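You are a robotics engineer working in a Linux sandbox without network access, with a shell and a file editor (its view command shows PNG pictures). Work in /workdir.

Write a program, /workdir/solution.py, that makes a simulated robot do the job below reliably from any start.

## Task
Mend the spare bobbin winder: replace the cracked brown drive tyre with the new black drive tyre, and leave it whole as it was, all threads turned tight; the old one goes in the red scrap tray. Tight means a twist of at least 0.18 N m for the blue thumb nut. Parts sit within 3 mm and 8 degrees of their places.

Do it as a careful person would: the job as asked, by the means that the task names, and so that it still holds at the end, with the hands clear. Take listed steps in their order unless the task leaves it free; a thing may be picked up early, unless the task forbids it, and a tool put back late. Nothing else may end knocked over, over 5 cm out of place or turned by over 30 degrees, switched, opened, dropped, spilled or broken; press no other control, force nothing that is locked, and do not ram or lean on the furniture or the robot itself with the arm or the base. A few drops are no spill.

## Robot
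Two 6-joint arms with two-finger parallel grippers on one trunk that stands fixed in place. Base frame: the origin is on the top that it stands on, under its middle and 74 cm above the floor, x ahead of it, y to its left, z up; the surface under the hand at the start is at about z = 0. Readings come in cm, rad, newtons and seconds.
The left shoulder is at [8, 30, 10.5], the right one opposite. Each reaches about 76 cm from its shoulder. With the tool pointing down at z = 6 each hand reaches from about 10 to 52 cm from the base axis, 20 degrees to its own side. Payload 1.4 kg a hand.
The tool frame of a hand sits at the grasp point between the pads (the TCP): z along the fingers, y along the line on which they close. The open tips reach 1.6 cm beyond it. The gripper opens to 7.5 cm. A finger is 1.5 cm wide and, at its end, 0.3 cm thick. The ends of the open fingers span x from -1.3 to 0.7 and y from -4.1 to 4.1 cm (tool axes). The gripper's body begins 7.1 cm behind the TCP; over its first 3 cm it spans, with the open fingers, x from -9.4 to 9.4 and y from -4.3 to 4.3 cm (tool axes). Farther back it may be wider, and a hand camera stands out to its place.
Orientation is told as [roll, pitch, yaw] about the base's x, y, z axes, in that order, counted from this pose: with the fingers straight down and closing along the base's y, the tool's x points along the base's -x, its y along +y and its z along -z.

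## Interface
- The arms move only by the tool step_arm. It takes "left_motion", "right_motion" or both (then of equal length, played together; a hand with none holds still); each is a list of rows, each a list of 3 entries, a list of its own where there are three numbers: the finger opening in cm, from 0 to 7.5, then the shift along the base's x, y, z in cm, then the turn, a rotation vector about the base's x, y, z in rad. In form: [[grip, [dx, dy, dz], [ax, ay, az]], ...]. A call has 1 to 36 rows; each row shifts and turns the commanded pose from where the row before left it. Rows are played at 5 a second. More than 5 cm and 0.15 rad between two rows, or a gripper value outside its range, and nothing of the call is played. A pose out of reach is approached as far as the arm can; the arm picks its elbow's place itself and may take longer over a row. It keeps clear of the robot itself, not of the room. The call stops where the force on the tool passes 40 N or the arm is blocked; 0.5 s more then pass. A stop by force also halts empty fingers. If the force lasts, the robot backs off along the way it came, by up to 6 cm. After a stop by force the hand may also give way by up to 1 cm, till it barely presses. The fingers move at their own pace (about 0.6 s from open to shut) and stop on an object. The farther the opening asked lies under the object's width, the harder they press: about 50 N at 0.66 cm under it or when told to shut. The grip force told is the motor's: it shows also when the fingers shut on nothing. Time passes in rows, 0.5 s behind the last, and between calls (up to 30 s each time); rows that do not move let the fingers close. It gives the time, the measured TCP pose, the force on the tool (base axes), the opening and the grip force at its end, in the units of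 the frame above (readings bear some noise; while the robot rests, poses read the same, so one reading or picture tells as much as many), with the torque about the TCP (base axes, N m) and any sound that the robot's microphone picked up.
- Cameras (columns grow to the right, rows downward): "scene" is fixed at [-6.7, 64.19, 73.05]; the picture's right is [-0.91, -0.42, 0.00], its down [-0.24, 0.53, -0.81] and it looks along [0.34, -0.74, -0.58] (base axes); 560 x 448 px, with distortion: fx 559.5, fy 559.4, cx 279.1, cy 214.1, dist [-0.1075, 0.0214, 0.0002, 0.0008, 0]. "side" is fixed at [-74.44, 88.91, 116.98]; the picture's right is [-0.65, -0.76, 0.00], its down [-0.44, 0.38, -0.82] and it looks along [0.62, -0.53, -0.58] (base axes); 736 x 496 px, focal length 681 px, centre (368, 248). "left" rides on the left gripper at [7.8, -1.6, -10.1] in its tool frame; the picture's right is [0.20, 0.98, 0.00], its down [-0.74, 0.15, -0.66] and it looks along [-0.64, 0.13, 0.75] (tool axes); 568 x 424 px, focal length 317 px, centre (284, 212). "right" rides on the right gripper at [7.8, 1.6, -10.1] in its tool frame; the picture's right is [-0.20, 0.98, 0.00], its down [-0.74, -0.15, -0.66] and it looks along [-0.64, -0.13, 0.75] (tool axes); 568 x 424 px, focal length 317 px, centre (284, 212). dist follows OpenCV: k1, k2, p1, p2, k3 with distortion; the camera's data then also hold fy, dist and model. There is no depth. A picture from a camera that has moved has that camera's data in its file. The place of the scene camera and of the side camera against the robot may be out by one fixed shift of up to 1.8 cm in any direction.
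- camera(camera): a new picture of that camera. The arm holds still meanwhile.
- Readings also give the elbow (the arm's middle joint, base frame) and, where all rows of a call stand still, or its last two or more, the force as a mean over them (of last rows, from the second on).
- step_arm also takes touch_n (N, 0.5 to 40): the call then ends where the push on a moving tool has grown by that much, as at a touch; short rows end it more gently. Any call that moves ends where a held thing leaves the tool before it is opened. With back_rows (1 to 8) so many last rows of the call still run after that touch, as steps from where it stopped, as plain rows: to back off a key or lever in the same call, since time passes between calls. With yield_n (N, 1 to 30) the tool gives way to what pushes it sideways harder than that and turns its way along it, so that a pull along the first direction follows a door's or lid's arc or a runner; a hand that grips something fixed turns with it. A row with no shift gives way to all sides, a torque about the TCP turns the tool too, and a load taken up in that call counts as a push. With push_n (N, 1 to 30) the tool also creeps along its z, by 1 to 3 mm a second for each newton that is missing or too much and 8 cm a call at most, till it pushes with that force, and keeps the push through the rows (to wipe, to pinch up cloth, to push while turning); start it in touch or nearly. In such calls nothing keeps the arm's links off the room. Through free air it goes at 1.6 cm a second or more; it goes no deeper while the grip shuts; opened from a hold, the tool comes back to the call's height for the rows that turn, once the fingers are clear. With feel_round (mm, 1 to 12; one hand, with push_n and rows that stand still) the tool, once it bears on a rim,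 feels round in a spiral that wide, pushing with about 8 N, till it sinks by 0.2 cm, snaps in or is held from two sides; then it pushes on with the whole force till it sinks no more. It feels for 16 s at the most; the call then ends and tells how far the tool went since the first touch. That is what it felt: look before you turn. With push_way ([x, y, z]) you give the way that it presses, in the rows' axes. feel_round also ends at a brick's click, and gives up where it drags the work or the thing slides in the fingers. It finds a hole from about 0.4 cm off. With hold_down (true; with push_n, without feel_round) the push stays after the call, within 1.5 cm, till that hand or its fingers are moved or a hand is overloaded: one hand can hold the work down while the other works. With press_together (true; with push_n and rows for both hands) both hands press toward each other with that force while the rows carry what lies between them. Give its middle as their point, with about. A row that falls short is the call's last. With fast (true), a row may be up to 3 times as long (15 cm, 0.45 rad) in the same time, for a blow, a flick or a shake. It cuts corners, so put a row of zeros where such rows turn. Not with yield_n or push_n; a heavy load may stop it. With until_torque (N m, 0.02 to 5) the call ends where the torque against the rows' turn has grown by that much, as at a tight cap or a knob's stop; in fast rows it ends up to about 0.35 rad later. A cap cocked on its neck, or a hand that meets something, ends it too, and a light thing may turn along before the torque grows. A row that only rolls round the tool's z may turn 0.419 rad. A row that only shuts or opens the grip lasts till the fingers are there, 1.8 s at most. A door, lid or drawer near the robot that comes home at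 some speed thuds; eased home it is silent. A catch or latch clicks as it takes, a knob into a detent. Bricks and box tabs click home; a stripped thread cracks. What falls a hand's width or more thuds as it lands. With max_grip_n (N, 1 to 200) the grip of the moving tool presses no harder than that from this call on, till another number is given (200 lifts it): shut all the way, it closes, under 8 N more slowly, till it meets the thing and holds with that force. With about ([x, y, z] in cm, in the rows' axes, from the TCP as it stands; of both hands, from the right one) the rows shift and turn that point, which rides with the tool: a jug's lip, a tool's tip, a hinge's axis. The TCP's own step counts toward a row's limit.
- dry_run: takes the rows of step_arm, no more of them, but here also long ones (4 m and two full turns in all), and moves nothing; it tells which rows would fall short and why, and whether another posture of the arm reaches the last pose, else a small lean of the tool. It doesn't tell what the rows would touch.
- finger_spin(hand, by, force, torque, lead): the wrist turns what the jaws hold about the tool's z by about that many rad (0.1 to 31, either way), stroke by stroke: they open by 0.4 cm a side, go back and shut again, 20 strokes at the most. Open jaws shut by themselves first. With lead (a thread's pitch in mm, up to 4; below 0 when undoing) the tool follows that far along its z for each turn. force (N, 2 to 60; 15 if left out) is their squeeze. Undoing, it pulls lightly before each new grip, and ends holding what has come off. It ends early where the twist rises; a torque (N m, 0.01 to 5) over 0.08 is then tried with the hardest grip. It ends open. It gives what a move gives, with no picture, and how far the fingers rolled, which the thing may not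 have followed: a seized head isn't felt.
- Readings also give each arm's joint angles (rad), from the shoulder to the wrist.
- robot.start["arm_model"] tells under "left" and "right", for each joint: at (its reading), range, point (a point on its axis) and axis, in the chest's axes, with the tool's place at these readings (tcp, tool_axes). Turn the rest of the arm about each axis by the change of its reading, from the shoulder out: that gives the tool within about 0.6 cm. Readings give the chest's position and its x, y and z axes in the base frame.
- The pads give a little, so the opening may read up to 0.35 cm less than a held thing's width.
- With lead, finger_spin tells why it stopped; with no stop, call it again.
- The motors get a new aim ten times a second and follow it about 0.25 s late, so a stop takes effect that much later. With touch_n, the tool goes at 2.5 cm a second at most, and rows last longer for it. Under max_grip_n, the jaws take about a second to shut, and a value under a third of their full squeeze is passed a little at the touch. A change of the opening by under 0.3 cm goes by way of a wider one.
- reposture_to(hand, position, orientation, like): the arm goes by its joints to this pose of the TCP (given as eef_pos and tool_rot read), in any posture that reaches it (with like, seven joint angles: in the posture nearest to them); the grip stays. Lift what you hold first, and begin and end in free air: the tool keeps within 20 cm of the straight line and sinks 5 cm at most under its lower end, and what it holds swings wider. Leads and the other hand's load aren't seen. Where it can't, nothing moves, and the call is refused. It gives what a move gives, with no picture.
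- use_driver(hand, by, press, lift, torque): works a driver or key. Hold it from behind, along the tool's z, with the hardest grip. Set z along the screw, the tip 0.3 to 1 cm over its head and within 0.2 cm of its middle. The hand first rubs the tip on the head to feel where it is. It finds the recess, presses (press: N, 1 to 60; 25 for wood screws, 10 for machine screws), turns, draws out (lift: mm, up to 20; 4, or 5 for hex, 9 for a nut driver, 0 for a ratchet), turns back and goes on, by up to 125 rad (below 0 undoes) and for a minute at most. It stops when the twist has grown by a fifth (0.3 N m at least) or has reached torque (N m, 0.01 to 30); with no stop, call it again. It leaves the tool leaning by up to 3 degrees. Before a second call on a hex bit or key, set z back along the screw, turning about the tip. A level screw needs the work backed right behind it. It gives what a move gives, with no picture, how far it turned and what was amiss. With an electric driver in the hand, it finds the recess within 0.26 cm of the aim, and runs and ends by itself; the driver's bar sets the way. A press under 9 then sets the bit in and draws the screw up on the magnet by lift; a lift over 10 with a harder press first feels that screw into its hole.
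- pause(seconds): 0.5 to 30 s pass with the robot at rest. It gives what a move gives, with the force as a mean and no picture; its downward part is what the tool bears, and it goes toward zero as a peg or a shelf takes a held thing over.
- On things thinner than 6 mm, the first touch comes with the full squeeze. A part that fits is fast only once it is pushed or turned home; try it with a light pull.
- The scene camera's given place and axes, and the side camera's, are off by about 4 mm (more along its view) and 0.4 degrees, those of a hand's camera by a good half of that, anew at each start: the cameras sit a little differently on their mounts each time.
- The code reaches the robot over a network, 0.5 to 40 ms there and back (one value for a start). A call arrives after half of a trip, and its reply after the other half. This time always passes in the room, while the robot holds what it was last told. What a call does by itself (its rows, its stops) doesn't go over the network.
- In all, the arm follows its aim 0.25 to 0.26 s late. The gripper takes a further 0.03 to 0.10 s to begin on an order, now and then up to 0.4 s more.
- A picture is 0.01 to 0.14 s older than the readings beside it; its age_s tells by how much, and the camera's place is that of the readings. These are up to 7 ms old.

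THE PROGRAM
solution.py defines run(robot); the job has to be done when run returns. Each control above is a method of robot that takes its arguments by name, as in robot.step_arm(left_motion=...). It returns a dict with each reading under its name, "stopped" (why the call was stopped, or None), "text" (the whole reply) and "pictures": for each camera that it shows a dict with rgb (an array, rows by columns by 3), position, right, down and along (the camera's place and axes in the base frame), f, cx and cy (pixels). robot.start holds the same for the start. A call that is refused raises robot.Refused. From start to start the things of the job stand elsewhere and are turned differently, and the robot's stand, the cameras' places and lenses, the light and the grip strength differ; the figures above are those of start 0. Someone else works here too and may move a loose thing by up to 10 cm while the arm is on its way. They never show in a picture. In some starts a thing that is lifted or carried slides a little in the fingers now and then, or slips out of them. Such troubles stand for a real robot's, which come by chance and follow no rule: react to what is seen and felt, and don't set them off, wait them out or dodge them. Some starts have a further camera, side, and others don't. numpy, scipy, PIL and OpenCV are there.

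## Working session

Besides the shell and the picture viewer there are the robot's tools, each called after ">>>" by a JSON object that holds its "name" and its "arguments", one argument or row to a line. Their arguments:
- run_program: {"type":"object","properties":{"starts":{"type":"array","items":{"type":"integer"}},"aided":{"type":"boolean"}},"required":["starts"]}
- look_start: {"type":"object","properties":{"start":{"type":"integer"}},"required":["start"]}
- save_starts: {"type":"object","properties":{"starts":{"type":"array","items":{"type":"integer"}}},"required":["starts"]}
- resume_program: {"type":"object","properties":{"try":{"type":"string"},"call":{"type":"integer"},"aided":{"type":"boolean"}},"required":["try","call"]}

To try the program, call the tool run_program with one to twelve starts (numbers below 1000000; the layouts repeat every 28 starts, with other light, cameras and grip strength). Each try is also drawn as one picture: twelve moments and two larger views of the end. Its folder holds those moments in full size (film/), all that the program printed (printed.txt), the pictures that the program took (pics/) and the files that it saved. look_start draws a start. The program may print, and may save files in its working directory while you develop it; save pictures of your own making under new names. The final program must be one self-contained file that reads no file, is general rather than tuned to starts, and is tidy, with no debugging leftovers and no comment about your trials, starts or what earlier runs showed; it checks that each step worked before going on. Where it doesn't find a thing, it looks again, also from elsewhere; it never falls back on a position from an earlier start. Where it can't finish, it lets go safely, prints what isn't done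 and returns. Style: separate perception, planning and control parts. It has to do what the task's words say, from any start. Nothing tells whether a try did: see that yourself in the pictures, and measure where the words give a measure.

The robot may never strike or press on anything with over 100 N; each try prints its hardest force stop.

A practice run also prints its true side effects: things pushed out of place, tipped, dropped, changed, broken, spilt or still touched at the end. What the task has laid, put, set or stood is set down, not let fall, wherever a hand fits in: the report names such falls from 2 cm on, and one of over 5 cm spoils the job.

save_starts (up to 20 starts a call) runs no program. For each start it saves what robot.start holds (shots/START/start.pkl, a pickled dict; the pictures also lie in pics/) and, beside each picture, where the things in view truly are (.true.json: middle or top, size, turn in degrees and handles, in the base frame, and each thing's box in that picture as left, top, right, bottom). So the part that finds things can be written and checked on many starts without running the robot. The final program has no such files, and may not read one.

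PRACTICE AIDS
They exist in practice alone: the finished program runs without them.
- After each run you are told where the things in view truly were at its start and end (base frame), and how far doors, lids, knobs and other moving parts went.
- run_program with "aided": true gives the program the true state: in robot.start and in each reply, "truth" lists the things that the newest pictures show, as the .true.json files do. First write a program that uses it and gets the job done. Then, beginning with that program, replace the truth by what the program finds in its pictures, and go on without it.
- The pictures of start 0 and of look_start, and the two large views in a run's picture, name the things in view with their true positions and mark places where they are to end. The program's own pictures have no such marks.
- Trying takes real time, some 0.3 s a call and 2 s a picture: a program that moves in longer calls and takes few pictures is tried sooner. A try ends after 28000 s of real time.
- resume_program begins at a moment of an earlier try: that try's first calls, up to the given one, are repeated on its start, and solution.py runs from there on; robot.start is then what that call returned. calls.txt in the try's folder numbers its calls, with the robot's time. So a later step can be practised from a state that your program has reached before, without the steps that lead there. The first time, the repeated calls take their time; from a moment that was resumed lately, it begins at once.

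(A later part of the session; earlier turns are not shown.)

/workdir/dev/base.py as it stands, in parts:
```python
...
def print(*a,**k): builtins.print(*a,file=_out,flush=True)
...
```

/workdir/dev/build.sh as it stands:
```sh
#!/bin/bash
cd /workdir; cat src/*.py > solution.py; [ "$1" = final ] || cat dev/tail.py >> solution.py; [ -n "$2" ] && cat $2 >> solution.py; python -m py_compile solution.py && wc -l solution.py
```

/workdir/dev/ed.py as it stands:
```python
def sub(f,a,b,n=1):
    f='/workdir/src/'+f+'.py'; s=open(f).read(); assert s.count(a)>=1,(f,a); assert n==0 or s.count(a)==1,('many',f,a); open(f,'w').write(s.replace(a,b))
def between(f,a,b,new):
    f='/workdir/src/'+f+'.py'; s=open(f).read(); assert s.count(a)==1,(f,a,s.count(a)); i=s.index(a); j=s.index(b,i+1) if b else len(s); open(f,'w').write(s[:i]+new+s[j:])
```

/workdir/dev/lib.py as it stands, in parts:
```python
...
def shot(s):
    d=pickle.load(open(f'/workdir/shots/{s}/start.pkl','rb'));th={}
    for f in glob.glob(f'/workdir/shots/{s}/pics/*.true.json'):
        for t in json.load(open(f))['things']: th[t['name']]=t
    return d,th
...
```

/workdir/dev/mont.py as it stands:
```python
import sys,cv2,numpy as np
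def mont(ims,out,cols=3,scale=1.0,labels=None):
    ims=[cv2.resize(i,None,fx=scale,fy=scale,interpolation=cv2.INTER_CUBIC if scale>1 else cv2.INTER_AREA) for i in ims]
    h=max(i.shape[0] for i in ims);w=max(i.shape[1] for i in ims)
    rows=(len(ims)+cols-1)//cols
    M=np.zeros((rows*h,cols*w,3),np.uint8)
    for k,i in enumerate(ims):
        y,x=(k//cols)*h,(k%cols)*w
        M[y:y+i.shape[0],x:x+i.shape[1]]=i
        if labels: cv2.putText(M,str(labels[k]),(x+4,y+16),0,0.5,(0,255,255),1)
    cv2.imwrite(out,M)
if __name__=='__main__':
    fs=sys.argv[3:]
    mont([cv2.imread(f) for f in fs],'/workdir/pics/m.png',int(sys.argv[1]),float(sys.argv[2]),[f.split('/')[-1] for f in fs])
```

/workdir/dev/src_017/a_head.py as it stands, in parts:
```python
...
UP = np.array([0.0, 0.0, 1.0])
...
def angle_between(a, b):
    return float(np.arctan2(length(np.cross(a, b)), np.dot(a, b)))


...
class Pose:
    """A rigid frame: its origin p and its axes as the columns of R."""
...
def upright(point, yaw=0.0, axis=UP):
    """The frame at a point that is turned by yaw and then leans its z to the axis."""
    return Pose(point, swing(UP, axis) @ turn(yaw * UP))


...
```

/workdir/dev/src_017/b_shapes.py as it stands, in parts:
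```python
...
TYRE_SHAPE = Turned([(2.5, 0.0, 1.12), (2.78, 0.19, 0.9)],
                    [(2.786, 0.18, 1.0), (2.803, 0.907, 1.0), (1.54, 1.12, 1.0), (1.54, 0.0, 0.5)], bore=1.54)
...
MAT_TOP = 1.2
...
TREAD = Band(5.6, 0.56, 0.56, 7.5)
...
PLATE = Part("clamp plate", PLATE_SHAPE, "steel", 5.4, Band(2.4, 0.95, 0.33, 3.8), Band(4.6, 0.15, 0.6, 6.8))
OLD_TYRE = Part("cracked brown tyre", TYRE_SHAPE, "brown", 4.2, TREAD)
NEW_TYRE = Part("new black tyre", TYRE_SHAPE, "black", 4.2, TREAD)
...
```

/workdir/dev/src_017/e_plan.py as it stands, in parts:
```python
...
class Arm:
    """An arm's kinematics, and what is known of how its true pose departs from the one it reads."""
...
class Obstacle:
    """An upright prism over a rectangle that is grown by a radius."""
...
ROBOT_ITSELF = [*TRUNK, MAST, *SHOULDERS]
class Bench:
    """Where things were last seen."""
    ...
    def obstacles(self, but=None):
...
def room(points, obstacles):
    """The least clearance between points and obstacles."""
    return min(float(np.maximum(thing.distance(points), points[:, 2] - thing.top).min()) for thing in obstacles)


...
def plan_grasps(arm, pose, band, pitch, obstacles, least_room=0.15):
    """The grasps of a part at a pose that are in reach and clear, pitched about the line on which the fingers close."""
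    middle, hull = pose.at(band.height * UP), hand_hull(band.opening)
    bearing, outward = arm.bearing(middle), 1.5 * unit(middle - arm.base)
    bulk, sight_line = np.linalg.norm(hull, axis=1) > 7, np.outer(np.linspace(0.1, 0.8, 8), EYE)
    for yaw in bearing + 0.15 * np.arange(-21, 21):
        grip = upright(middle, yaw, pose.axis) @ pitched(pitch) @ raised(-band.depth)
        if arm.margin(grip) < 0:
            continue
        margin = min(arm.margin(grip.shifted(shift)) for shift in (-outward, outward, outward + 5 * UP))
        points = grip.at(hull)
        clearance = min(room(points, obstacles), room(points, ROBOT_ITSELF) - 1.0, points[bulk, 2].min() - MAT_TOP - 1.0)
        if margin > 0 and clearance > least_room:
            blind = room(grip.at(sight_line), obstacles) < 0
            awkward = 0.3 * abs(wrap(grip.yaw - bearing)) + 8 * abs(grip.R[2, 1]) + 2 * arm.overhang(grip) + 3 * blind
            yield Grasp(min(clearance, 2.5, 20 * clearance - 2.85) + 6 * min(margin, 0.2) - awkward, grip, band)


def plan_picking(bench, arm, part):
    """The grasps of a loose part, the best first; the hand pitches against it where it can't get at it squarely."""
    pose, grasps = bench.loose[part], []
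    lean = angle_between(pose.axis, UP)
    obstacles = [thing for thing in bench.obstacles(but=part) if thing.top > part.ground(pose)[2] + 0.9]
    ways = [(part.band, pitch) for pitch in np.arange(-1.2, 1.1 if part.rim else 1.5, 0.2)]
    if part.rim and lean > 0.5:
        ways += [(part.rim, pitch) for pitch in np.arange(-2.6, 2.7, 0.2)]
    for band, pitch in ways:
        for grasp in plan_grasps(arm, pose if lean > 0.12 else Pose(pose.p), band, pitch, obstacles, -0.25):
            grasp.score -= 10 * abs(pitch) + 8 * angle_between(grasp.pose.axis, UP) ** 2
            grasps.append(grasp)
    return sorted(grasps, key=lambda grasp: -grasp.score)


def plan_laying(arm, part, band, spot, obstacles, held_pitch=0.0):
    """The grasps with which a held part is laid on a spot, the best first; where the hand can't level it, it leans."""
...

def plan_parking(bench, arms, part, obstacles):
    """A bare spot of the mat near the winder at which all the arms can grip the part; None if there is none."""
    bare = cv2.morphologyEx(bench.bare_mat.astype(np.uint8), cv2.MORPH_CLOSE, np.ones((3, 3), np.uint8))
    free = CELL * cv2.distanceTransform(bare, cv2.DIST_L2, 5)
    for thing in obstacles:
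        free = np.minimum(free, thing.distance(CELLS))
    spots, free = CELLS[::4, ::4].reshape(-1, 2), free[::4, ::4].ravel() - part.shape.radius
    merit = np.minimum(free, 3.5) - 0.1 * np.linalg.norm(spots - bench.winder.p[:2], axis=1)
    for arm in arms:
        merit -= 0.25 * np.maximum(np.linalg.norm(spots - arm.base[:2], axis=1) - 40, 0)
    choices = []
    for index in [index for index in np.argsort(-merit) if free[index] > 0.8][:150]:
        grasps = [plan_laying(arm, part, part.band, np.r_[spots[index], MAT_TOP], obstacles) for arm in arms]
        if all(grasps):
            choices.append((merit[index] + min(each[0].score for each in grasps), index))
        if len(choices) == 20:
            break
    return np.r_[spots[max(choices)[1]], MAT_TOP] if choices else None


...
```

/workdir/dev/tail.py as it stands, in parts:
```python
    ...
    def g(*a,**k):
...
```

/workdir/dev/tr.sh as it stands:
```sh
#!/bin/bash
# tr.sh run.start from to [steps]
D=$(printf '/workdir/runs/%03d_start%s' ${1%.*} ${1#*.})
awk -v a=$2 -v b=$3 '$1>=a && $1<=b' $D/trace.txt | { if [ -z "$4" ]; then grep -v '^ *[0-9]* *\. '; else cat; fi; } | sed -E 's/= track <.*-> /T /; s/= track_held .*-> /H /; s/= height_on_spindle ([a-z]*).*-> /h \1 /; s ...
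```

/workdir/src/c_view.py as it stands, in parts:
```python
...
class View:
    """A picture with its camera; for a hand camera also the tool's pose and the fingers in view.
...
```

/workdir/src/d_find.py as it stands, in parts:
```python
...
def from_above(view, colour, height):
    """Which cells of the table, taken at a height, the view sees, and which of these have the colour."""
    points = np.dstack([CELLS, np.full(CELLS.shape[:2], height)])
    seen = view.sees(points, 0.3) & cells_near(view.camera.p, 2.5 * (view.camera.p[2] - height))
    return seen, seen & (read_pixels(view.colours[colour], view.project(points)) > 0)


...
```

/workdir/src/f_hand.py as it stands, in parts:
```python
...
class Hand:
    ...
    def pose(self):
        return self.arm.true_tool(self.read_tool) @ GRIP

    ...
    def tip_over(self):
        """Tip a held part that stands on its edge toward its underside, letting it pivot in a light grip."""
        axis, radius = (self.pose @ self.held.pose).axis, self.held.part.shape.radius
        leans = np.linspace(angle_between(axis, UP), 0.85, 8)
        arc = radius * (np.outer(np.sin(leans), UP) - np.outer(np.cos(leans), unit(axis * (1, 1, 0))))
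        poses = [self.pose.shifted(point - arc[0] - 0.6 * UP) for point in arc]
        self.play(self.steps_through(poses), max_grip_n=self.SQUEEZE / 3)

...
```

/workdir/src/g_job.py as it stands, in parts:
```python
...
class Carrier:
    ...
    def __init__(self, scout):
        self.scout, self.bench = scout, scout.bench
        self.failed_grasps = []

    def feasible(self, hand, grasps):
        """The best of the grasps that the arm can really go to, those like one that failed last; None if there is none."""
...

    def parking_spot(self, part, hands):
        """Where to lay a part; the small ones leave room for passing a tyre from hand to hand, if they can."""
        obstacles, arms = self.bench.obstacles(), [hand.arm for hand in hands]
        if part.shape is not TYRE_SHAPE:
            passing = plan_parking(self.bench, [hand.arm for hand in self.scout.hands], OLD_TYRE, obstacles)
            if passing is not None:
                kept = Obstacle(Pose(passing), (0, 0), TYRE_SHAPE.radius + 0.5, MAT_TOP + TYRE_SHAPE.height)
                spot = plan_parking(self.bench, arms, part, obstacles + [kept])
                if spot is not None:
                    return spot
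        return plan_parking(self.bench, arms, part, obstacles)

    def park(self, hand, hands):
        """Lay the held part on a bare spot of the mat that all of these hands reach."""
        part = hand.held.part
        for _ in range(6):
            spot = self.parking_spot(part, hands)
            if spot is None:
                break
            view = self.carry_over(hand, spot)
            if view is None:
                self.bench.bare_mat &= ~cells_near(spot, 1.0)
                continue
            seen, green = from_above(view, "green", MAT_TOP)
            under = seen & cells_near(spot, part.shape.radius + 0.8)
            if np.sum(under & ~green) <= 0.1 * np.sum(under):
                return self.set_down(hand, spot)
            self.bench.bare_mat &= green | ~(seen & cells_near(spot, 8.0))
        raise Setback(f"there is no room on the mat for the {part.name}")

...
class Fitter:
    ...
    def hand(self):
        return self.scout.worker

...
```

>>> {"name": "run_program", "arguments": {
  "starts": [120,22,13,5,7,16],
  "aided": true
}}

```text
start 120: the program ran to its end; ended at 931 s after 733 calls; force stops 0; side effects: none; picture: runs/019_start120/film.png
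truly, at the start (base frame, cm): spare winder body middle [25.3, 8.9, 5.6], turned -101.0 degrees; black drive tyre middle [14.2, -12.3, 1.8], turned -125.0 degrees; clamp plate middle [25.8, 11.0, 7.3], turned -101.0 degrees; brass collar middle [25.8, 11.0, 8.5], turned -101.0 degrees; blue thumb nut middle [25.8, 11.0, 9.9], turned -101.0 degrees; cracked brown drive tyre middle [25.8, 11.0, 6.0], turned -101.0 degrees; scrap tray top [33.1, -14.2, 1.6], turned -94.0 degrees; tension knob middle [37.2, 28.6, 2.2], turned -90.0 degrees; tension knob middle [43.4, 28.6, 2.2], turned -90.0 degrees; red cone spring middle [37.2, 35.0, 2.9], turned -90.0 degrees; yellow cone spring middle [43.4, 35.0, 2.9], turned -90.0 degrees; tension knob middle [31.0, 28.6, 2.2], turned -90.0 degrees; green cone spring middle [31.0, 35.0, 2.9], turned -90.0 degrees; black release collar middle [37.2, 41.4, 2.4], turned -90.0 degrees; black release collar middle [43.4, 41.4, 2.4], turned -90.0 degrees; black release collar middle [31.0, 41.4, 2.4], turned -90.0 degrees
truly, at the end (base frame, cm): spare winder body middle [25.3, 8.9, 5.6], turned -101.0 degrees; black drive tyre middle [25.8, 11.0, 6.0], turned 61.0 degrees; clamp plate middle [25.8, 11.0, 7.3], turned -116.0 degrees; brass collar middle [25.8, 11.0, 8.5], turned 96.0 degrees; blue thumb nut middle [25.7, 11.1, 9.9], turned -131.0 degrees; cracked brown drive tyre middle [33.2, -14.6, 2.2], turned -98.0 degrees; scrap tray top [33.1, -14.2, 1.6], turned -94.0 degrees; tension knob middle [37.2, 28.6, 2.2], turned -90.0 degrees; tension knob middle [43.4, 28.6, 2.2], turned -90.0 degrees; red cone spring middle [37.2, 35.0, 2.9], turned -90.0 degrees; yellow cone spring middle [43.4, 35.0, 2.9], turned -90.0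 degrees; tension knob middle [31.0, 28.6, 2.2], turned -90.0 degrees; green cone spring middle [31.0, 35.0, 2.9], turned -90.0 degrees; black release collar middle [37.2, 41.4, 2.4], turned -90.0 degrees; black release collar middle [43.4, 41.4, 2.4], turned -90.0 degrees; black release collar middle [31.0, 41.4, 2.4], turned -90.0 degrees
take off the clamp plate: the clamp plate slipped out of the fingers
take off the clamp plate: the clamp plate slipped out of the fingers
fit the new black tyre: the new black tyre slipped out of the fingers
fit the clamp plate: the clamp plate slipped out of the fingers
fit the clamp plate: the clamp plate slipped out of the fingers
fit the brass collar: the brass collar slipped out of the fingers
The winder is mended.
calls 733 clock 931 real 1492

start 22: the program ran to its end; ended at 1598 s after 1343 calls; force stops 0; side effects: none; picture: runs/019_start22/film.png
truly, at the start (base frame, cm): spare winder body middle [39.3, 3.7, 5.6], turned -43.0 degrees; black drive tyre middle [21.4, 0.8, 1.8], turned -100.0 degrees; clamp plate middle [37.7, 5.2, 7.3], turned -43.0 degrees; blue thumb nut middle [37.7, 5.2, 9.9], turned -43.0 degrees; cracked brown drive tyre middle [37.7, 5.2, 6.0], turned -43.0 degrees; scrap tray top [42.2, -15.6, 1.6], turned -92.0 degrees; tension knob middle [42.2, 28.6, 2.2], turned -90.0 degrees; tension knob middle [36.0, 28.6, 2.2], turned -90.0 degrees; red cone spring middle [42.2, 35.0, 2.9], turned -90.0 degrees; green cone spring middle [36.0, 35.0, 2.9], turned -90.0 degrees; tension knob middle [48.4, 28.6, 2.2], turned -90.0 degrees; yellow cone spring middle [48.4, 35.0, 2.9], turned -90.0 degrees; black release collar middle [42.2, 41.4, 2.4], turned -90.0 degrees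; black release collar middle [36.0, 41.4, 2.4], turned -90.0 degrees; tension unit base middle [27.2, 34.4, 4.5], turned -90.0 degrees; black release collar middle [48.4, 41.4, 2.4], turned -90.0 degrees
truly, at the end (base frame, cm): spare winder body middle [39.3, 3.7, 5.6], turned -43.0 degrees; black drive tyre middle [37.7, 5.2, 6.0], turned -76.0 degrees; clamp plate middle [46.5, 10.6, 1.9], turned -117.0 degrees; brass collar middle [25.3, 7.1, 1.8], turned -107.0 degrees; blue thumb nut middle [28.7, 11.7, 2.0], turned -20.0 degrees; cracked brown drive tyre middle [41.8, -15.8, 2.2], turned -118.0 degrees; scrap tray top [42.4, -16.2, 1.6], turned -90.0 degrees; tension knob middle [42.2, 28.6, 2.2], turned -90.0 degrees; tension knob middle [36.0, 28.6, 2.2], turned -90.0 degrees; red cone spring middle [42.2, 35.0, 2.9], turned -90.0 degrees; green cone spring middle [36.0, 35.0, 2.9], turned -90.0 degrees; tension knob middle [48.4, 28.6, 2.2], turned -90.0 degrees; yellow cone spring middle [48.4, 35.0, 2.9], turned -90.0 degrees; black release collar middle [42.2, 41.4, 2.4], turned -90.0 degrees; tension unit base middle [27.2, 34.4, 4.5], turned -90.0 degrees; red scrap tray middle [42.4, -16.2, 2.3], turned -90.0 degrees
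take off the blue thumb nut: the blue thumb nut slipped out of the fingers
take off the clamp plate: the clamp plate slipped out of the fingers
lay the old tyre in the scrap tray: the cracked brown tyre slipped out of the fingers
lay the old tyre in the scrap tray: the cracked brown tyre isn't between the fingers
fit the clamp plate: the left hand gets no proper hold of the clamp plate
fit the clamp plate: the left hand gets no proper hold of the clamp plate
fit the clamp plate: the clamp plate lies where the left hand can't get at it
fit the clamp plate: the left hand gets no proper hold of the clamp plate
fit the clamp plate: the left hand gets no proper hold of the clamp plate
fit the clamp plate: the left hand gets no proper hold of the clamp plate
Not done: fit the clamp plate; fit the brass collar; do up the thumb nut
calls 1343 clock 1598 real 2360

start 13: the program ran to its end; ended at 752 s after 582 calls; force stops 0; side effects: none; picture: runs/019_start13/film.png
truly, at the start (base frame, cm): spare winder body middle [30.2, 3.2, 5.6], turned -108.0 degrees; black drive tyre middle [20.3, 0.1, 1.8], turned -102.0 degrees; clamp plate middle [30.9, 5.3, 7.3], turned -108.0 degrees; blue thumb nut middle [30.9, 5.3, 9.9], turned -108.0 degrees; cracked brown drive tyre middle [30.9, 5.3, 6.0], turned -108.0 degrees; scrap tray top [26.7, -17.2, 1.6], turned -123.0 degrees; red cone spring middle [42.2, 30.0, 2.9], turned -90.0 degrees; green cone spring middle [36.0, 30.0, 2.9], turned -90.0 degrees; tension knob middle [42.2, 23.6, 2.2], turned -90.0 degrees; tension knob middle [36.0, 23.6, 2.2], turned -90.0 degrees; black release collar middle [42.2, 36.4, 2.4], turned -90.0 degrees; black release collar middle [36.0, 36.4, 2.4], turned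 -90.0 degrees; yellow cone spring middle [48.4, 30.0, 2.9], turned -90.0 degrees; tension knob middle [48.4, 23.6, 2.2], turned -90.0 degrees; black release collar middle [48.4, 36.4, 2.4], turned -90.0 degrees; tension unit base middle [27.2, 29.4, 4.5], turned -90.0 degrees
truly, at the end (base frame, cm): spare winder body middle [30.2, 3.2, 5.6], turned -108.0 degrees; black drive tyre middle [30.9, 5.3, 6.0], turned -128.0 degrees; clamp plate middle [30.9, 5.3, 7.3], turned -71.0 degrees; brass collar middle [30.9, 5.3, 8.5], turned -117.0 degrees; blue thumb nut middle [30.9, 5.3, 9.9], turned -152.0 degrees; cracked brown drive tyre middle [26.6, -17.5, 2.2], turned -130.0 degrees; scrap tray top [26.7, -17.2, 1.6], turned -123.0 degrees; red cone spring middle [42.2, 30.0, 2.9], turned -90.0 degrees; green cone spring middle [36.0, 30.0, 2.9], turned -90.0 degrees; tension knob middle [42.2, 23.6, 2.2], turned -90.0 degrees; tension knob middle [36.0, 23.6, 2.2], turned -90.0 degrees; black release collar middle [42.2, 36.4, 2.4], turned -90.0 degrees; black release collar middle [36.0, 36.4, 2.4], turned -90.0 degrees; yellow cone spring middle [48.4, 30.0, 2.9], turned -90.0 degrees; tension knob middle [48.4, 23.6, 2.2], turned -90.0 degrees; black release collar middle [48.4, 36.4, 2.4], turned -90.0 degrees
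take off the clamp plate: the clamp plate slipped out of the fingers
fit the clamp plate: the clamp plate slipped out of the fingers
The winder is mended.
calls 582 clock 752 real 1238

start 5: the program ran to its end; ended at 1141 s after 861 calls; force stops 0; side effects: none; picture: runs/019_start5/film.png
truly, at the start (base frame, cm): spare winder body middle [28.0, 8.9, 5.6], turned -85.0 degrees; black drive tyre middle [14.5, 12.7, 1.8], turned -160.0 degrees; clamp plate middle [27.8, 11.1, 7.3], turned -85.0 degrees; blue thumb nut middle [27.8, 11.1, 9.9], turned -85.0 degrees; cracked brown drive tyre middle [27.8, 11.1, 6.0], turned -85.0 degrees; scrap tray top [34.0, -14.2, 1.6], turned -93.0 degrees; tension knob middle [37.2, 28.6, 2.2], turned -90.0 degrees; tension knob middle [43.4, 28.6, 2.2], turned -90.0 degrees; red cone spring middle [37.2, 35.0, 2.9], turned -90.0 degrees; yellow cone spring middle [43.4, 35.0, 2.9], turned -90.0 degrees; tension knob middle [31.0, 28.6, 2.2], turned -90.0 degrees; green cone spring middle [31.0, 35.0, 2.9], turned -90.0 degrees; black release collar middle [37.2, 41.4, 2.4], turned -90.0 degrees; black release collar middle [43.4, 41.4, 2.4], turned -90.0 degrees; black release collar middle [31.0, 41.4, 2.4], turned -90.0 degrees; red scrap tray middle [34.0, -14.2, 2.3], turned -93.0 degrees
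truly, at the end (base frame, cm): spare winder body middle [27.8, 8.9, 5.6], turned -85.0 degrees; black drive tyre middle [27.7, 11.2, 6.0], turned -96.0 degrees; clamp plate middle [36.8, -0.9, 1.9], turned -109.0 degrees; brass collar middle [18.7, 4.4, 1.8], turned -46.0 degrees; blue thumb nut middle [37.7, 8.0, 2.0], turned -149.0 degrees; cracked brown drive tyre middle [33.8, -14.8, 2.2], turned -84.0 degrees; scrap tray top [33.8, -14.3, 1.6], turned -96.0 degrees; tension knob middle [37.2, 28.6, 2.2], turned -90.0 degrees; tension knob middle [43.4, 28.6, 2.2], turned -90.0 degrees; red cone spring middle [37.2, 35.0, 2.9], turned -90.0 degrees; yellow cone spring middle [43.4, 35.0, 2.9], turned -90.0 degrees; tension knob middle [31.0, 28.6, 2.2], turned -90.0 degrees; green cone spring middle [31.0, 35.0, 2.9], turned -90.0 degrees; black release collar middle [37.2, 41.4, 2.4], turned -90.0 degrees; black release collar middle [43.4, 41.4, 2.4], turned -90.0 degrees; black release collar middle [31.0, 41.4, 2.4], turned -90.0 degrees
take off the clamp plate: the clamp plate slipped out of the fingers
take off the clamp plate: the clamp plate isn't where it was
fit the clamp plate: the clamp plate isn't where it was
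fit the clamp plate: the clamp plate isn't between the fingers
fit the clamp plate: the clamp plate slipped out of the fingers
fit the clamp plate: the left hand gets no proper hold of the clamp plate
fit the clamp plate: the left hand gets no proper hold of the clamp plate
fit the clamp plate: the left hand gets no proper hold of the clamp plate
Not done: fit the clamp plate; fit the brass collar; do up the thumb nut
calls 861 clock 1141 real 1698

start 7: the program ran to its end; ended at 1142 s after 770 calls; force stops 0; side effects: none; picture: runs/019_start7/film.png
truly, at the start (base frame, cm): spare winder body middle [31.3, 1.8, 5.6], turned -76.0 degrees; black drive tyre middle [23.3, -13.5, 1.8], turned -91.0 degrees; clamp plate middle [30.8, 4.0, 7.3], turned -76.0 degrees; brass collar middle [30.8, 4.0, 8.5], turned -76.0 degrees; blue thumb nut middle [30.8, 4.0, 9.9], turned -76.0 degrees; cracked brown drive tyre middle [30.8, 4.0, 6.0], turned -76.0 degrees; scrap tray top [41.7, -19.1, 1.6], turned -80.0 degrees; red cone spring middle [42.2, 30.0, 2.9], turned -90.0 degrees; green cone spring middle [36.0, 30.0, 2.9], turned -90.0 degrees; tension knob middle [42.2, 23.6, 2.2], turned -90.0 degrees; tension knob middle [36.0, 23.6, 2.2], turned -90.0 degrees; black release collar middle [42.2, 36.4, 2.4], turned -90.0 degrees; black release collar middle [36.0, 36.4, 2.4], turned -90.0 degrees; yellow cone spring middle [48.4, 30.0, 2.9], turned -90.0 degrees; tension knob middle [48.4, 23.6, 2.2], turned -90.0 degrees; black release collar middle [48.4, 36.4, 2.4], turned -90.0 degrees
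truly, at the end (base frame, cm): spare winder body middle [31.3, 1.8, 5.6], turned -76.0 degrees; black drive tyre middle [30.7, 4.0, 6.0], turned -61.0 degrees; clamp plate middle [30.8, 4.0, 7.3], turned 64.0 degrees; brass collar middle [10.9, -8.4, 0.9], turned 59.0 degrees; blue thumb nut middle [41.0, 7.6, 2.0], turned -27.0 degrees; cracked brown drive tyre middle [41.6, -19.2, 2.2], turned -20.0 degrees; scrap tray top [41.7, -19.1, 1.6], turned -80.0 degrees; red cone spring middle [42.2, 30.0, 2.9], turned -90.0 degrees; green cone spring middle [36.0, 30.0, 2.9], turned -90.0 degrees; tension knob middle [42.2, 23.6, 2.2], turned -90.0 degrees; black release collar middle [42.2, 36.4, 2.4], turned -90.0 degrees; tension knob middle [36.0, 23.6, 2.2], turned -90.0 degrees; black release collar middle [36.0, 36.4, 2.4], turned -90.0 degrees; yellow cone spring middle [48.4, 30.0, 2.9], turned -90.0 degrees; red scrap tray middle [41.7, -19.1, 2.3], turned -80.0 degrees; tension knob middle [48.4, 23.6, 2.2], turned -90.0 degrees
take off the blue thumb nut: the blue thumb nut slipped out of the fingers
take off the clamp plate: the clamp plate slipped out of the fingers
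fit the new black tyre: the new black tyre slipped out of the fingers
fit the clamp plate: the clamp plate slipped out of the fingers
fit the brass collar: the brass collar slipped out of the fingers
fit the brass collar: the brass collar can't be found
fit the brass collar: the brass collar can't be found
fit the brass collar: the brass collar can't be found
fit the brass collar: the brass collar can't be found
fit the brass collar: the brass collar can't be found
Not done: fit the brass collar; do up the thumb nut
calls 770 clock 1142 real 1541

start 16: the program ran to its end; ended at 846 s after 639 calls; force stops 0; side effects: none; picture: runs/019_start16/film.png
truly, at the start (base frame, cm): spare winder body middle [35.2, 1.8, 5.6], turned -106.0 degrees; black drive tyre middle [28.5, -13.4, 1.8], turned -105.0 degrees; clamp plate middle [35.8, 4.0, 7.3], turned -106.0 degrees; brass collar middle [35.8, 4.0, 8.5], turned -106.0 degrees; blue thumb nut middle [35.8, 4.0, 9.9], turned -106.0 degrees; cracked brown drive tyre middle [35.8, 4.0, 6.0], turned -106.0 degrees; scrap tray top [16.8, 2.4, 1.4], turned 173.0 degrees; red cone spring middle [42.2, 30.0, 2.9], turned -90.0 degrees; green cone spring middle [36.0, 30.0, 2.9], turned -90.0 degrees; tension knob middle [42.2, 23.6, 2.2], turned -90.0 degrees; tension knob middle [36.0, 23.6, 2.2], turned -90.0 degrees; black release collar middle [42.2, 36.4, 2.4], turned -90.0 degrees; black release collar middle [36.0, 36.4, 2.4], turned -90.0 degrees; yellow cone spring middle [48.4, 30.0, 2.9], turned -90.0 degrees; tension knob middle [48.4, 23.6, 2.2], turned -90.0 degrees; black release collar middle [48.4, 36.4, 2.4], turned -90.0 degrees
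truly, at the end (base frame, cm): spare winder body middle [35.2, 1.8, 5.6], turned -106.0 degrees; black drive tyre middle [35.9, 4.0, 6.0], turned -51.0 degrees; clamp plate middle [35.9, 4.0, 7.3], turned -67.0 degrees; brass collar middle [35.8, 4.0, 8.5], turned -115.0 degrees; blue thumb nut middle [35.8, 4.0, 9.9], turned -47.0 degrees; cracked brown drive tyre middle [17.1, 2.7, 2.0], turned -146.0 degrees; scrap tray top [17.0, 2.4, 1.4], turned 171.0 degrees; red cone spring middle [42.2, 30.0, 2.9], turned -90.0 degrees; green cone spring middle [36.0, 30.0, 2.9], turned -90.0 degrees; tension knob middle [42.2, 23.6, 2.2], turned -90.0 degrees; tension knob middle [36.0, 23.6, 2.2], turned -90.0 degrees; black release collar middle [42.2, 36.4, 2.4], turned -90.0 degrees; black release collar middle [36.0, 36.4, 2.4], turned -90.0 degrees; yellow cone spring middle [48.4, 30.0, 2.9], turned -90.0 degrees; tension knob middle [48.4, 23.6, 2.2], turned -90.0 degrees; black release collar middle [48.4, 36.4, 2.4], turned -90.0 degrees
take off the clamp plate: the clamp plate slipped out of the fingers
fit the new black tyre: the new black tyre slipped out of the fingers
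fit the clamp plate: the clamp plate slipped out of the fingers
The winder is mended.
calls 639 clock 846 real 1389
```

```bash
cd /workdir && for r in 22 5; do echo == $r; grep -B3 -A6 "> tip_over" runs/019_start$r/trace.txt | grep "TRUE pl\|tip_over\|max_grip" | tr -s ' ' | cut -c1-175 | head -14; done;  grep "DROP\|SETBACK" runs/019_start5/trace.txt | grep -v measure | tr -s ' ' | cut -c1-100; grep "DROP collar" runs/019_start7/trace.txt;  grep "TRUE.*co\[" runs/019_start7/trace.txt | tail -4
```

```text
== 22
 289 > tip_over L
 290 . L 8r g0.0 d[-0.23,2.87,-0.01] r[-0.01,-0.01,-0.00] {'max_grip_n': 10.0} -> [46.93,12.18,3.33] [-0.00,-0.76,-1.40] F[3, -3, 2] T[0.03,0.02,0.01] w4.56/12 
 290 TRUE pl[47.0,11.3,2.7]y168.0t133
 291 TRUE pl[47.1,11.2,2.7]y168.0t133
 292 TRUE pl[47.3,10.4,1.9]y161.0t180
 488 TRUE pl[46.8,10.0,2.7]y6.0t131
 488 > tip_over L
 489 . L 8r g0.0 d[-0.56,2.16,0.87] r[-0.03,-0.04,-0.01] {'max_grip_n': 10.0} -> [45.94,12.71,3.43] [0.04,-0.78,-1.26] F[1, -1, 0] T[-0.04,-0.01,-0.04] w4.45/11 
 489 TRUE pl[46.2,11.7,2.5]y3.0t139
 491 TRUE pl[46.3,10.9,1.9]y-4.0t180
 524 TRUE pl[47.1,10.1,2.9]y-170.0t124
 524 > tip_over L
 525 . L 8r g0.0 d[-0.15,2.82,0.56] r[-0.01,-0.03,-0.00] {'max_grip_n': 10.0} -> [46.99,12.20,3.60] [0.04,-0.76,-1.42] F[2, -1, 2] T[0.05,0.06,0.07] w4.56/13 
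 525 TRUE pl[47.0,11.4,2.9]y-171.0t127
== 5
 240 TRUE pl[30.1,-1.7,3.9]y15.0t97
 240 > tip_over R
 241 . R 8r g0.0 d[0.56,-1.90,-0.52] r[0.01,-0.00,0.00] {'max_grip_n': 10.0} -> [30.40,-3.23,5.85] [-0.02,0.81,-1.25] F[-3, 4, 6] T[-0.60,-0.14,-0.02] w4.52/12 
 241 TRUE pl[29.8,-2.1,4.7]y20.0t92 tray[34.0,-14.3,1.6]y-93.0tNone
 242 TRUE pl[29.8,-2.1,4.8]y20.0t92
 243 TRUE pl[29.0,-0.2,1.9]y-26.0t180 tray[33.9,-14.3,1.7]y-94.0tNone
 366 TRUE pl[31.0,-1.8,5.0]y-164.0t97
 366 > tip_over R
 367 . R 8r g0.0 d[0.36,-1.86,-0.43] r[0.01,0.01,0.00] {'max_grip_n': 10.0} -> [31.61,-3.57,6.72] [-0.02,0.81,-1.28] F[-2, 2, 6] T[-0.45,-0.35,-0.13] w4.42/12 
 367 TRUE pl[31.1,-2.5,5.6]y-161.0t94 old[33.8,-14.8,2.2]y-84.0t0 tray[33.8,-14.3,1.6]y-96.0tNone
 369 TRUE pl[30.0,-1.1,1.9]y126.0t180
 481 TRUE pl[38.3,0.0,3.0]y-153.0t122
 481 > tip_over L
 482 . L 8r g0.0 d[0.03,2.02,0.70] r[-0.04,-0.03,-0.00] {'max_grip_n': 10.0} -> [38.40,2.75,3.37] [0.01,-0.88,-1.49] F[1, -3, 0] T[0.00,0.03,0.01] w4.45/11 
 177 DROP plate at row 1/15
 181 ! SETBACK in travel: the clamp plate slipped out of the fingers
 204 ! SETBACK in hover_over: the clamp plate isn't where it was
 327 ! SETBACK in pick_up: the clamp plate isn't where it was
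 398 ! SETBACK in pick_up: the clamp plate isn't between the fingers
 429 DROP plate at row 7/18
 433 ! SETBACK in travel: the clamp plate slipped out of the fingers
 591 ! SETBACK in get_hold: the left hand gets no proper hold of the clamp plate
 729 ! SETBACK in get_hold: the left hand gets no proper hold of the clamp plate
 860 ! SETBACK in get_hold: the left hand gets no proper hold of the clamp plate
 501       DROP collar at row 10/13
 499        TRUE co[23.3,-2.8,1.8]y-80.0t0
 500       TRUE co[23.3,-2.7,3.5]y-80.0t0
 502       TRUE co[10.8,-8.7,1.0]y59.0t91
 503       TRUE co[10.9,-8.4,0.9]y59.0t90
```

```bash
cd /workdir && W=170 dev/tr.sh 19.7 510 575 | grep "spot_part\|acquire_p\|examine" | cut -c1-160 | head -30; W=150 dev/tr.sh 19.5 177 204 | grep "TRUE\|SETB\|< feas\|acquire_p" | cut -c1-140
```

```text
 511 = spot_part collar 9.22 -> ()
 511 = acquire_part collar <30.60,3.39,9.20 y-1.31> 1.00 -> ()
 511 > examine collar [29.31,2.85,1.20] 10.00 3
 514 = spot_part collar 1.22 -> ()
 514 = acquire_part collar <29.31,2.85,1.20 y.00> 10.00 -> () [2.3s]
 518 = spot_part collar 1.22 -> ()
 518 = acquire_part collar <29.31,2.85,1.20 y.00> 10.00 -> () [3.0s]
 522 = spot_part collar 1.22 -> ()
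 522 = acquire_part collar <29.31,2.85,1.20 y.00> 10.00 -> () [2.6s]
 525 = spot_part collar 4.35 -> ()
 525 = spot_part collar 1.20 -> ()
 527 = spot_part collar 4.35 -> ()
 527 = spot_part collar 1.20 -> ((.35,[11.10,-8.10,1.20]))
 528 = spot_part collar 4.35 -> ()
 528 = spot_part collar 1.20 -> ((.39,[11.10,-8.10,1.20]))
 531 = spot_part collar 4.35 -> ()
 531 = spot_part collar 1.20 -> ()
 534 = spot_part collar 4.35 -> ()
 534 = spot_part collar 1.20 -> ()
 538 = spot_part collar 4.35 -> ()
 538 = spot_part collar 1.20 -> ()
 541 = spot_part collar 4.35 -> ()
 541 = spot_part collar 1.20 -> ((.50,[11.10,-6.90,1.20]))
 545 = spot_part collar 4.35 -> ()
 545 = spot_part collar 1.20 -> ()
 548 = spot_part collar 4.35 -> ()
 548 = spot_part collar 1.20 -> ()
 551 = spot_part collar 4.35 -> ()
 551 = spot_part collar 1.20 -> ()
 554 = spot_part collar 4.35 -> ()
 177 TRUE pl[27.9,10.9,11.6]y-84.0t0
 177 < feasible <37.20,-1.80,1.82 y-.95>s3.7b2.4
 178 TRUE pl[31.6,7.3,5.1]y152.0t180
 181 ! SETBACK in travel: the clamp plate slipped out of the fingers
 186 ! SETBACK in measure: the clamp plate isn't on the spindle
 187 = acquire_part plate <28.03,11.40,9.20 y-1.46> 1.00 -> () [.8s]
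 195 = acquire_part plate <29.03,9.60,1.20 y.00> 10.00 -> (<31.45,7.85,5.68 y.10 a.811,-.579>q.65n135,<31.44,7.86,5.68 y.10 a.811,-.579>q.64
 198 = acquire_part plate <29.03,9.60,1.20 y.00> 10.00 -> (<31.76,7.64,5.67 y.38 a.006,.060 DOWN>q.81n134,<31.77,7.60,5.63 y-1.34 a.002,.056
 199 < feasible <31.94,7.31,5.06 y-1.12 a-.304,.560>s-29.6b4.6
 201 < feasible <31.72,7.99,5.02 y1.69 a.055,-.562>s-27.5b4.6
 202 < feasible <31.94,7.31,5.06 y-1.12 a-.304,.560>s-29.6b4.6
 204 = acquire_part plate <31.76,7.64,5.67 y.38 a.006,.060 DOWN> 12.00 -> ()
 204 ! SETBACK in hover_over: the clamp plate isn't where it was
```

```bash
cd /workdir && cat > /tmp/e.py <<'EOF'
exec(open('/workdir/dev/ed.py').read())
sub('e_plan',"np.arange(-2.6, 2.7, 0.2)","np.arange(-2.0, 2.7, 0.2)")
sub('e_plan',"""        clearance = min(room(points, obstacles), room(points, ROBOT_ITSELF) - 1.0, points[bulk, 2].min() - MAT_TOP - 1.0)
""","""        headroom = min(room(points, ROBOT_ITSELF), room(points[bulk], obstacles), points[bulk, 2].min() - MAT_TOP)
        clearance = min(room(points, obstacles), headroom - 1.0)
""")
sub('e_plan',"""    grasps = []
    for pitch in [*np.linspace(held_pitch, 0, int(abs(held_pitch) / 0.1) + 1), -0.2]:
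""","""    grasps, most = [], np.clip(held_pitch, -0.7, 1.1)
    for pitch in [*np.linspace(most, 0, int(abs(most) / 0.13) + 1), -0.2]:
""")
sub('e_plan','''def plan_parking(bench, arms, part, obstacles):
    """A bare spot of the mat near the winder at which all the arms can grip the part; None if there is none."""''','''def plan_parking(bench, holds, part, obstacles):
    """A bare spot of the mat near the winder that suits all the holds (arm, band, pitch); None if there is none."""''')
sub('e_plan',"    for arm in arms:\n        merit","    for arm, _, _ in holds:\n        merit")
sub('e_plan',"grasps = [plan_laying(arm, part, part.band, np.r_[spots[index], MAT_TOP], obstacles) for arm in arms]","grasps = [plan_laying(arm, part, band, np.r_[spots[index], MAT_TOP], obstacles, pitch) for arm, band, pitch in holds]")
between('g_job','    def parking_spot(','    def park(','''    def parking_spot(self, part, hands):
        """Where to lay a part; the small ones leave room for passing a tyre from hand to hand, if they can."""
        bench, spot = self.bench, None
        holds = [(hand.arm, hand.held.band, hand.held.pitch) if hand.held else (hand.arm, part.band, 0.0) for hand in hands]
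        if OLD_TYRE in bench.stack:
            passing = plan_parking(bench, [(hand.arm, TREAD, 0.0) for hand in self.scout.hands], OLD_TYRE, bench.obstacles())
            if passing is not None:
                kept = Obstacle(Pose(passing), (0, 0), TYRE_SHAPE.radius + 0.5, MAT_TOP + TYRE_SHAPE.height)
                spot = plan_parking(bench, holds, part, bench.obstacles() + [kept])
        return plan_parking(bench, holds, part, bench.obstacles()) if spot is None else spot

''')
sub('f_hand',"0.85, 8)","1.0, 8)")
sub('f_hand',"- 0.6 * UP) for point in arc]","- 0.5 * UP) for point in arc]")
EOF
python /tmp/e.py; dev/build.sh dev dev/x_drop.py; cat > dev/t_flip.py <<'EOF'
exec(open('/workdir/dev/lib.py').read())
from types import SimpleNamespace as NS
for s in range(28):
    d,th=shot(s); arms=[Arm(d['arm_model'][k],np.array(d['chest position'])) for k in('left','right')]
    b=Bench(); b.winder=upright(np.r_[th['blue thumb nut']['centre'][:2],1.2],np.radians(th['spare winder body']['yaw'])); T=th['scrap tray']
    b.tray=upright(np.r_[T['top'][:2],1.2],np.radians(T['yaw']))
    t=th['black drive tyre']; a=np.radians(t['tilt']); ax=np.array([-np.sin(a),0,np.cos(a)]); b.stack={}
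    b.loose[NEW_TYRE]=upright(np.array(t['centre'])-0.6*ax,0,ax)
    f=lambda g: ' - ' if not g else f'{g[0].score:.1f}'
    out=f"{s} "+'/'.join(f(plan_picking(b,a,NEW_TYRE)) for a in arms)
    if s in (5,22,13,2):
        v=View(d['pictures']['scene']); b.bare_mat|=from_above(v,'green',MAT_TOP)[1]
        for a in arms:
            t0=time.time(); sp=plan_parking(b,[(a,PLATE.rim,2.6)],PLATE,b.obstacles()); g=plan_laying(a,PLATE,PLATE.rim,sp,b.obstacles(),2.6)[0]
            out+=f' {sp[:2]} lean {angle_between(g.pose.axis,UP):.2f} s{g.score:.1f} {time.time()-t0:.0f}s'
    print(out,end='; ')
EOF
python dev/t_flip.py
```

```text
2212 solution.py
0 0.8/0.8; 1 3.0/3.4; 2 2.4/3.4 [25.2  9. ] lean 0.96 s-14.8 5s [25.2 -4.2] lean 0.82 s-14.8 8s; 3 2.9/3.0; 4 1.3/3.5; 5 3.5/3.2 [22.8 -4.2] lean 0.96 s-14.8 7s [22.8 -4.2] lean 0.96 s-14.8 5s; 6 3.7/3.7; 7 3.5/3.7; 8 3.7/3.5; 9 3.7/3.7; 10 3.7/3.7; 11 3.7/3.5; 12 3.7/3.5; 13 2.0/2.1 [43.2  7.8] lean 0.96 s-14.8 5s [38.4 -6.6] lean 0.96 s-14.8 6s; 14 -2.7/-3.3; 15 -0.3/0.2; 16 1.1/3.7; 17 -3.4/-4.0; 18 2.0/3.5; 19 3.4/3.7; 20 1.4/1.8; 21 2.0/1.8; 22 3.7/3.7 [28.8 -6.6] lean 0.96 s-14.9 6s [ 31.2 -13.8] lean 0.96 s-14.8 5s; 23 3.6/1.9; 24 3.5/2.3; 25 2.7/1.8; 26 0.0/-0.2; 27 -0.5/-0.5; 
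```

>>> {"name": "run_program", "arguments": {
  "starts": [22,5,14,25],
  "aided": true
}}

```text
start 22: the program ran to its end; ended at 883 s after 683 calls; force stops 0; side effects: none; picture: runs/020_start22/film.png
truly, at the start (base frame, cm): spare winder body middle [39.3, 3.7, 5.6], turned -43.0 degrees; black drive tyre middle [21.4, 0.8, 1.8], turned -100.0 degrees; clamp plate middle [37.7, 5.2, 7.3], turned -43.0 degrees; blue thumb nut middle [37.7, 5.2, 9.9], turned -43.0 degrees; cracked brown drive tyre middle [37.7, 5.2, 6.0], turned -43.0 degrees; scrap tray top [42.2, -15.6, 1.6], turned -92.0 degrees; tension knob middle [42.2, 28.6, 2.2], turned -90.0 degrees; tension knob middle [36.0, 28.6, 2.2], turned -90.0 degrees; red cone spring middle [42.2, 35.0, 2.9], turned -90.0 degrees; green cone spring middle [36.0, 35.0, 2.9], turned -90.0 degrees; tension knob middle [48.4, 28.6, 2.2], turned -90.0 degrees; yellow cone spring middle [48.4, 35.0, 2.9], turned -90.0 degrees; black release collar middle [42.2, 41.4, 2.4], turned -90.0 degrees; black release collar middle [36.0, 41.4, 2.4], turned -90.0 degrees; tension unit base middle [27.2, 34.4, 4.5], turned -90.0 degrees; black release collar middle [48.4, 41.4, 2.4], turned -90.0 degrees
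truly, at the end (base frame, cm): spare winder body middle [39.3, 3.7, 5.6], turned -43.0 degrees; black drive tyre middle [37.7, 5.2, 6.0], turned -78.0 degrees; clamp plate middle [37.7, 5.3, 7.3], turned -74.0 degrees; brass collar middle [37.7, 5.2, 8.5], turned 22.0 degrees; blue thumb nut middle [37.7, 5.2, 9.9], turned 50.0 degrees; cracked brown drive tyre middle [41.5, -15.4, 2.2], turned -97.0 degrees; scrap tray top [42.2, -15.6, 1.6], turned -92.0 degrees; tension knob middle [42.2, 28.6, 2.2], turned -90.0 degrees; tension knob middle [36.0, 28.6, 2.2], turned -90.0 degrees; red cone spring middle [42.2, 35.0, 2.9], turned -90.0 degrees; green cone spring middle [36.0, 35.0, 2.9], turned -90.0 degrees; tension knob middle [48.4, 28.6, 2.2], turned -90.0 degrees; yellow cone spring middle [48.4, 35.0, 2.9], turned -90.0 degrees; black release collar middle [42.2, 41.4, 2.4], turned -90.0 degrees; tension unit base middle [27.2, 34.4, 4.5], turned -90.0 degrees; red scrap tray middle [42.2, -15.6, 2.3], turned -92.0 degrees
take off the blue thumb nut: the blue thumb nut slipped out of the fingers
take off the clamp plate: the clamp plate slipped out of the fingers
lay the old tyre in the scrap tray: the cracked brown tyre slipped out of the fingers
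fit the clamp plate: the clamp plate slipped out of the fingers
The winder is mended.
calls 683 clock 883 real 1276

start 5: the program ran to its end; ended at 731 s after 536 calls; force stops 0; side effects: none; picture: runs/020_start5/film.png
truly, at the start (base frame, cm): spare winder body middle [28.0, 8.9, 5.6], turned -85.0 degrees; black drive tyre middle [14.5, 12.7, 1.8], turned -160.0 degrees; clamp plate middle [27.8, 11.1, 7.3], turned -85.0 degrees; blue thumb nut middle [27.8, 11.1, 9.9], turned -85.0 degrees; cracked brown drive tyre middle [27.8, 11.1, 6.0], turned -85.0 degrees; scrap tray top [34.0, -14.2, 1.6], turned -93.0 degrees; tension knob middle [37.2, 28.6, 2.2], turned -90.0 degrees; tension knob middle [43.4, 28.6, 2.2], turned -90.0 degrees; red cone spring middle [37.2, 35.0, 2.9], turned -90.0 degrees; yellow cone spring middle [43.4, 35.0, 2.9], turned -90.0 degrees; tension knob middle [31.0, 28.6, 2.2], turned -90.0 degrees; green cone spring middle [31.0, 35.0, 2.9], turned -90.0 degrees; black release collar middle [37.2, 41.4, 2.4], turned -90.0 degrees; black release collar middle [43.4, 41.4, 2.4], turned -90.0 degrees; black release collar middle [31.0, 41.4, 2.4], turned -90.0 degrees; red scrap tray middle [34.0, -14.2, 2.3], turned -93.0 degrees
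truly, at the end (base frame, cm): spare winder body middle [28.0, 8.9, 5.6], turned -85.0 degrees; black drive tyre middle [27.7, 11.1, 6.0], turned 177.0 degrees; clamp plate middle [27.8, 11.1, 7.3], turned -112.0 degrees; brass collar middle [27.8, 11.1, 8.5], turned -80.0 degrees; blue thumb nut middle [27.8, 11.1, 9.9], turned -108.0 degrees; cracked brown drive tyre middle [34.2, -14.4, 2.2], turned -83.0 degrees; scrap tray top [34.0, -14.2, 1.6], turned -93.0 degrees; tension knob middle [37.2, 28.6, 2.2], turned -90.0 degrees; tension knob middle [43.4, 28.6, 2.2], turned -90.0 degrees; red cone spring middle [37.2, 35.0, 2.9], turned -90.0 degrees; yellow cone spring middle [43.4, 35.0, 2.9], turned -90.0 degrees; tension knob middle [31.0, 28.6, 2.2], turned -90.0 degrees; green cone spring middle [31.0, 35.0, 2.9], turned -90.0 degrees; black release collar middle [37.2, 41.4, 2.4], turned -90.0 degrees; black release collar middle [43.4, 41.4, 2.4], turned -90.0 degrees; black release collar middle [31.0, 41.4, 2.4], turned -90.0 degrees
take off the clamp plate: the clamp plate slipped out of the fingers
take off the clamp plate: the clamp plate isn't where it was
fit the clamp plate: the clamp plate slipped out of the fingers
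The winder is mended.
calls 536 clock 731 real 1011

start 14: the program ran to its end; ended at 1625 s after 1185 calls; force stops 0; side effects: none; picture: runs/020_start14/film.png
truly, at the start (base frame, cm): spare winder body middle [24.8, 3.8, 5.6], turned -59.0 degrees; black drive tyre middle [11.7, 5.7, 1.6], turned 113.0 degrees; clamp plate middle [23.6, 5.7, 7.3], turned -59.0 degrees; brass collar middle [23.6, 5.7, 8.5], turned -59.0 degrees; blue thumb nut middle [23.6, 5.7, 9.9], turned -59.0 degrees; cracked brown drive tyre middle [23.6, 5.7, 6.0], turned -59.0 degrees; scrap tray top [37.1, -14.6, 1.6], turned -83.0 degrees; tension knob middle [37.2, 28.6, 2.2], turned -90.0 degrees; tension knob middle [43.4, 28.6, 2.2], turned -90.0 degrees; red cone spring middle [37.2, 35.0, 2.9], turned -90.0 degrees; yellow cone spring middle [43.4, 35.0, 2.9], turned -90.0 degrees; tension knob middle [31.0, 28.6, 2.2], turned -90.0 degrees; green cone spring middle [31.0, 35.0, 2.9], turned -90.0 degrees; black release collar middle [37.2, 41.4, 2.4], turned -90.0 degrees; black release collar middle [43.4, 41.4, 2.4], turned -90.0 degrees; black release collar middle [31.0, 41.4, 2.4], turned -90.0 degrees
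truly, at the end (base frame, cm): spare winder body middle [24.8, 3.8, 5.6], turned -59.0 degrees; black drive tyre middle [23.7, 5.7, 6.0], turned -2.0 degrees; clamp plate middle [23.7, 5.7, 7.3], turned -76.0 degrees; brass collar middle [23.7, 5.7, 8.5], turned -68.0 degrees; blue thumb nut middle [23.7, 5.7, 9.9], turned -45.0 degrees; cracked brown drive tyre middle [36.0, -14.4, 2.2], turned -155.0 degrees; scrap tray top [37.1, -14.5, 1.6], turned -83.0 degrees; tension knob middle [37.2, 28.6, 2.2], turned -90.0 degrees; tension knob middle [43.4, 28.6, 2.2], turned -90.0 degrees; red cone spring middle [37.2, 35.0, 2.9], turned -90.0 degrees; yellow cone spring middle [43.4, 35.0, 2.9], turned -90.0 degrees; tension knob middle [31.0, 28.6, 2.2], turned -90.0 degrees; green cone spring middle [31.0, 35.0, 2.9], turned -90.0 degrees; black release collar middle [37.2, 41.4, 2.4], turned -90.0 degrees; black release collar middle [43.4, 41.4, 2.4], turned -90.0 degrees; black release collar middle [31.0, 41.4, 2.4], turned -90.0 degrees
take off the clamp plate: the clamp plate slipped out of the fingers
take off the clamp plate: the clamp plate isn't where it was
lay the old tyre in the scrap tray: the cracked brown tyre slipped out of the fingers
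fit the clamp plate: the clamp plate slipped out of the fingers
fit the clamp plate: the clamp plate isn't between the fingers
fit the clamp plate: the left hand gets no proper hold of the clamp plate
fit the clamp plate: the left hand gets no proper hold of the clamp plate
do up the thumb nut: the blue thumb nut slipped out of the fingers
do up the thumb nut: the blue thumb nut isn't between the fingers
do up the thumb nut: the winder isn't where it was
do up the thumb nut: the blue thumb nut isn't on the spindle
The winder is mended.
calls 1185 clock 1626 real 2254

start 25: the program ran to its end; ended at 1439 s after 818 calls; force stops 0; side effects: none; picture: runs/020_start25/film.png
truly, at the start (base frame, cm): spare winder body middle [34.0, 1.9, 5.6], turned -101.0 degrees; black drive tyre middle [25.1, 9.8, 1.8], turned -93.0 degrees; clamp plate middle [34.4, 4.1, 7.3], turned -101.0 degrees; brass collar middle [34.4, 4.1, 8.5], turned -101.0 degrees; blue thumb nut middle [34.4, 4.1, 9.9], turned -101.0 degrees; cracked brown drive tyre middle [34.4, 4.1, 6.0], turned -101.0 degrees; scrap tray top [24.8, -15.9, 1.6], turned -71.0 degrees; red cone spring middle [42.2, 30.0, 2.9], turned -90.0 degrees; green cone spring middle [36.0, 30.0, 2.9], turned -90.0 degrees; tension knob middle [42.2, 23.6, 2.2], turned -90.0 degrees; tension knob middle [36.0, 23.6, 2.2], turned -90.0 degrees; black release collar middle [42.2, 36.4, 2.4], turned -90.0 degrees; black release collar middle [36.0, 36.4, 2.4], turned -90.0 degrees; yellow cone spring middle [48.4, 30.0, 2.9], turned -90.0 degrees; tension knob middle [48.4, 23.6, 2.2], turned -90.0 degrees; black release collar middle [48.4, 36.4, 2.4], turned -90.0 degrees
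truly, at the end (base frame, cm): spare winder body middle [34.0, 1.9, 5.6], turned -101.0 degrees; black drive tyre middle [34.4, 4.0, 6.0], turned -89.0 degrees; clamp plate middle [39.7, 2.8, 3.5], turned -82.0 degrees; brass collar middle [24.1, 4.2, 1.8], turned -176.0 degrees; blue thumb nut middle [46.8, 7.6, 2.0], turned -80.0 degrees; cracked brown drive tyre middle [25.3, -16.0, 2.2], turned -87.0 degrees; scrap tray top [24.8, -15.9, 1.6], turned -71.0 degrees; red cone spring middle [42.2, 30.0, 2.9], turned -90.0 degrees; green cone spring middle [36.0, 30.0, 2.9], turned -90.0 degrees; tension knob middle [42.2, 23.6, 2.2], turned -90.0 degrees; tension knob middle [36.0, 23.6, 2.2], turned -90.0 degrees; black release collar middle [42.2, 36.4, 2.4], turned -90.0 degrees; black release collar middle [36.0, 36.4, 2.4], turned -90.0 degrees; yellow cone spring middle [48.4, 30.0, 2.9], turned -90.0 degrees; tension knob middle [48.4, 23.6, 2.2], turned -90.0 degrees; black release collar middle [48.4, 36.4, 2.4], turned -90.0 degrees
take off the blue thumb nut: the blue thumb nut slipped out of the fingers
take off the clamp plate: the clamp plate slipped out of the fingers
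fit the clamp plate: the clamp plate slipped out of the fingers
fit the clamp plate: the clamp plate can't be found
fit the clamp plate: the clamp plate can't be found
fit the clamp plate: the clamp plate can't be found
fit the clamp plate: the clamp plate can't be found
fit the clamp plate: the clamp plate isn't between the fingers
Not done: fit the clamp plate; fit the brass collar; do up the thumb nut
calls 818 clock 1440 real 1745
```

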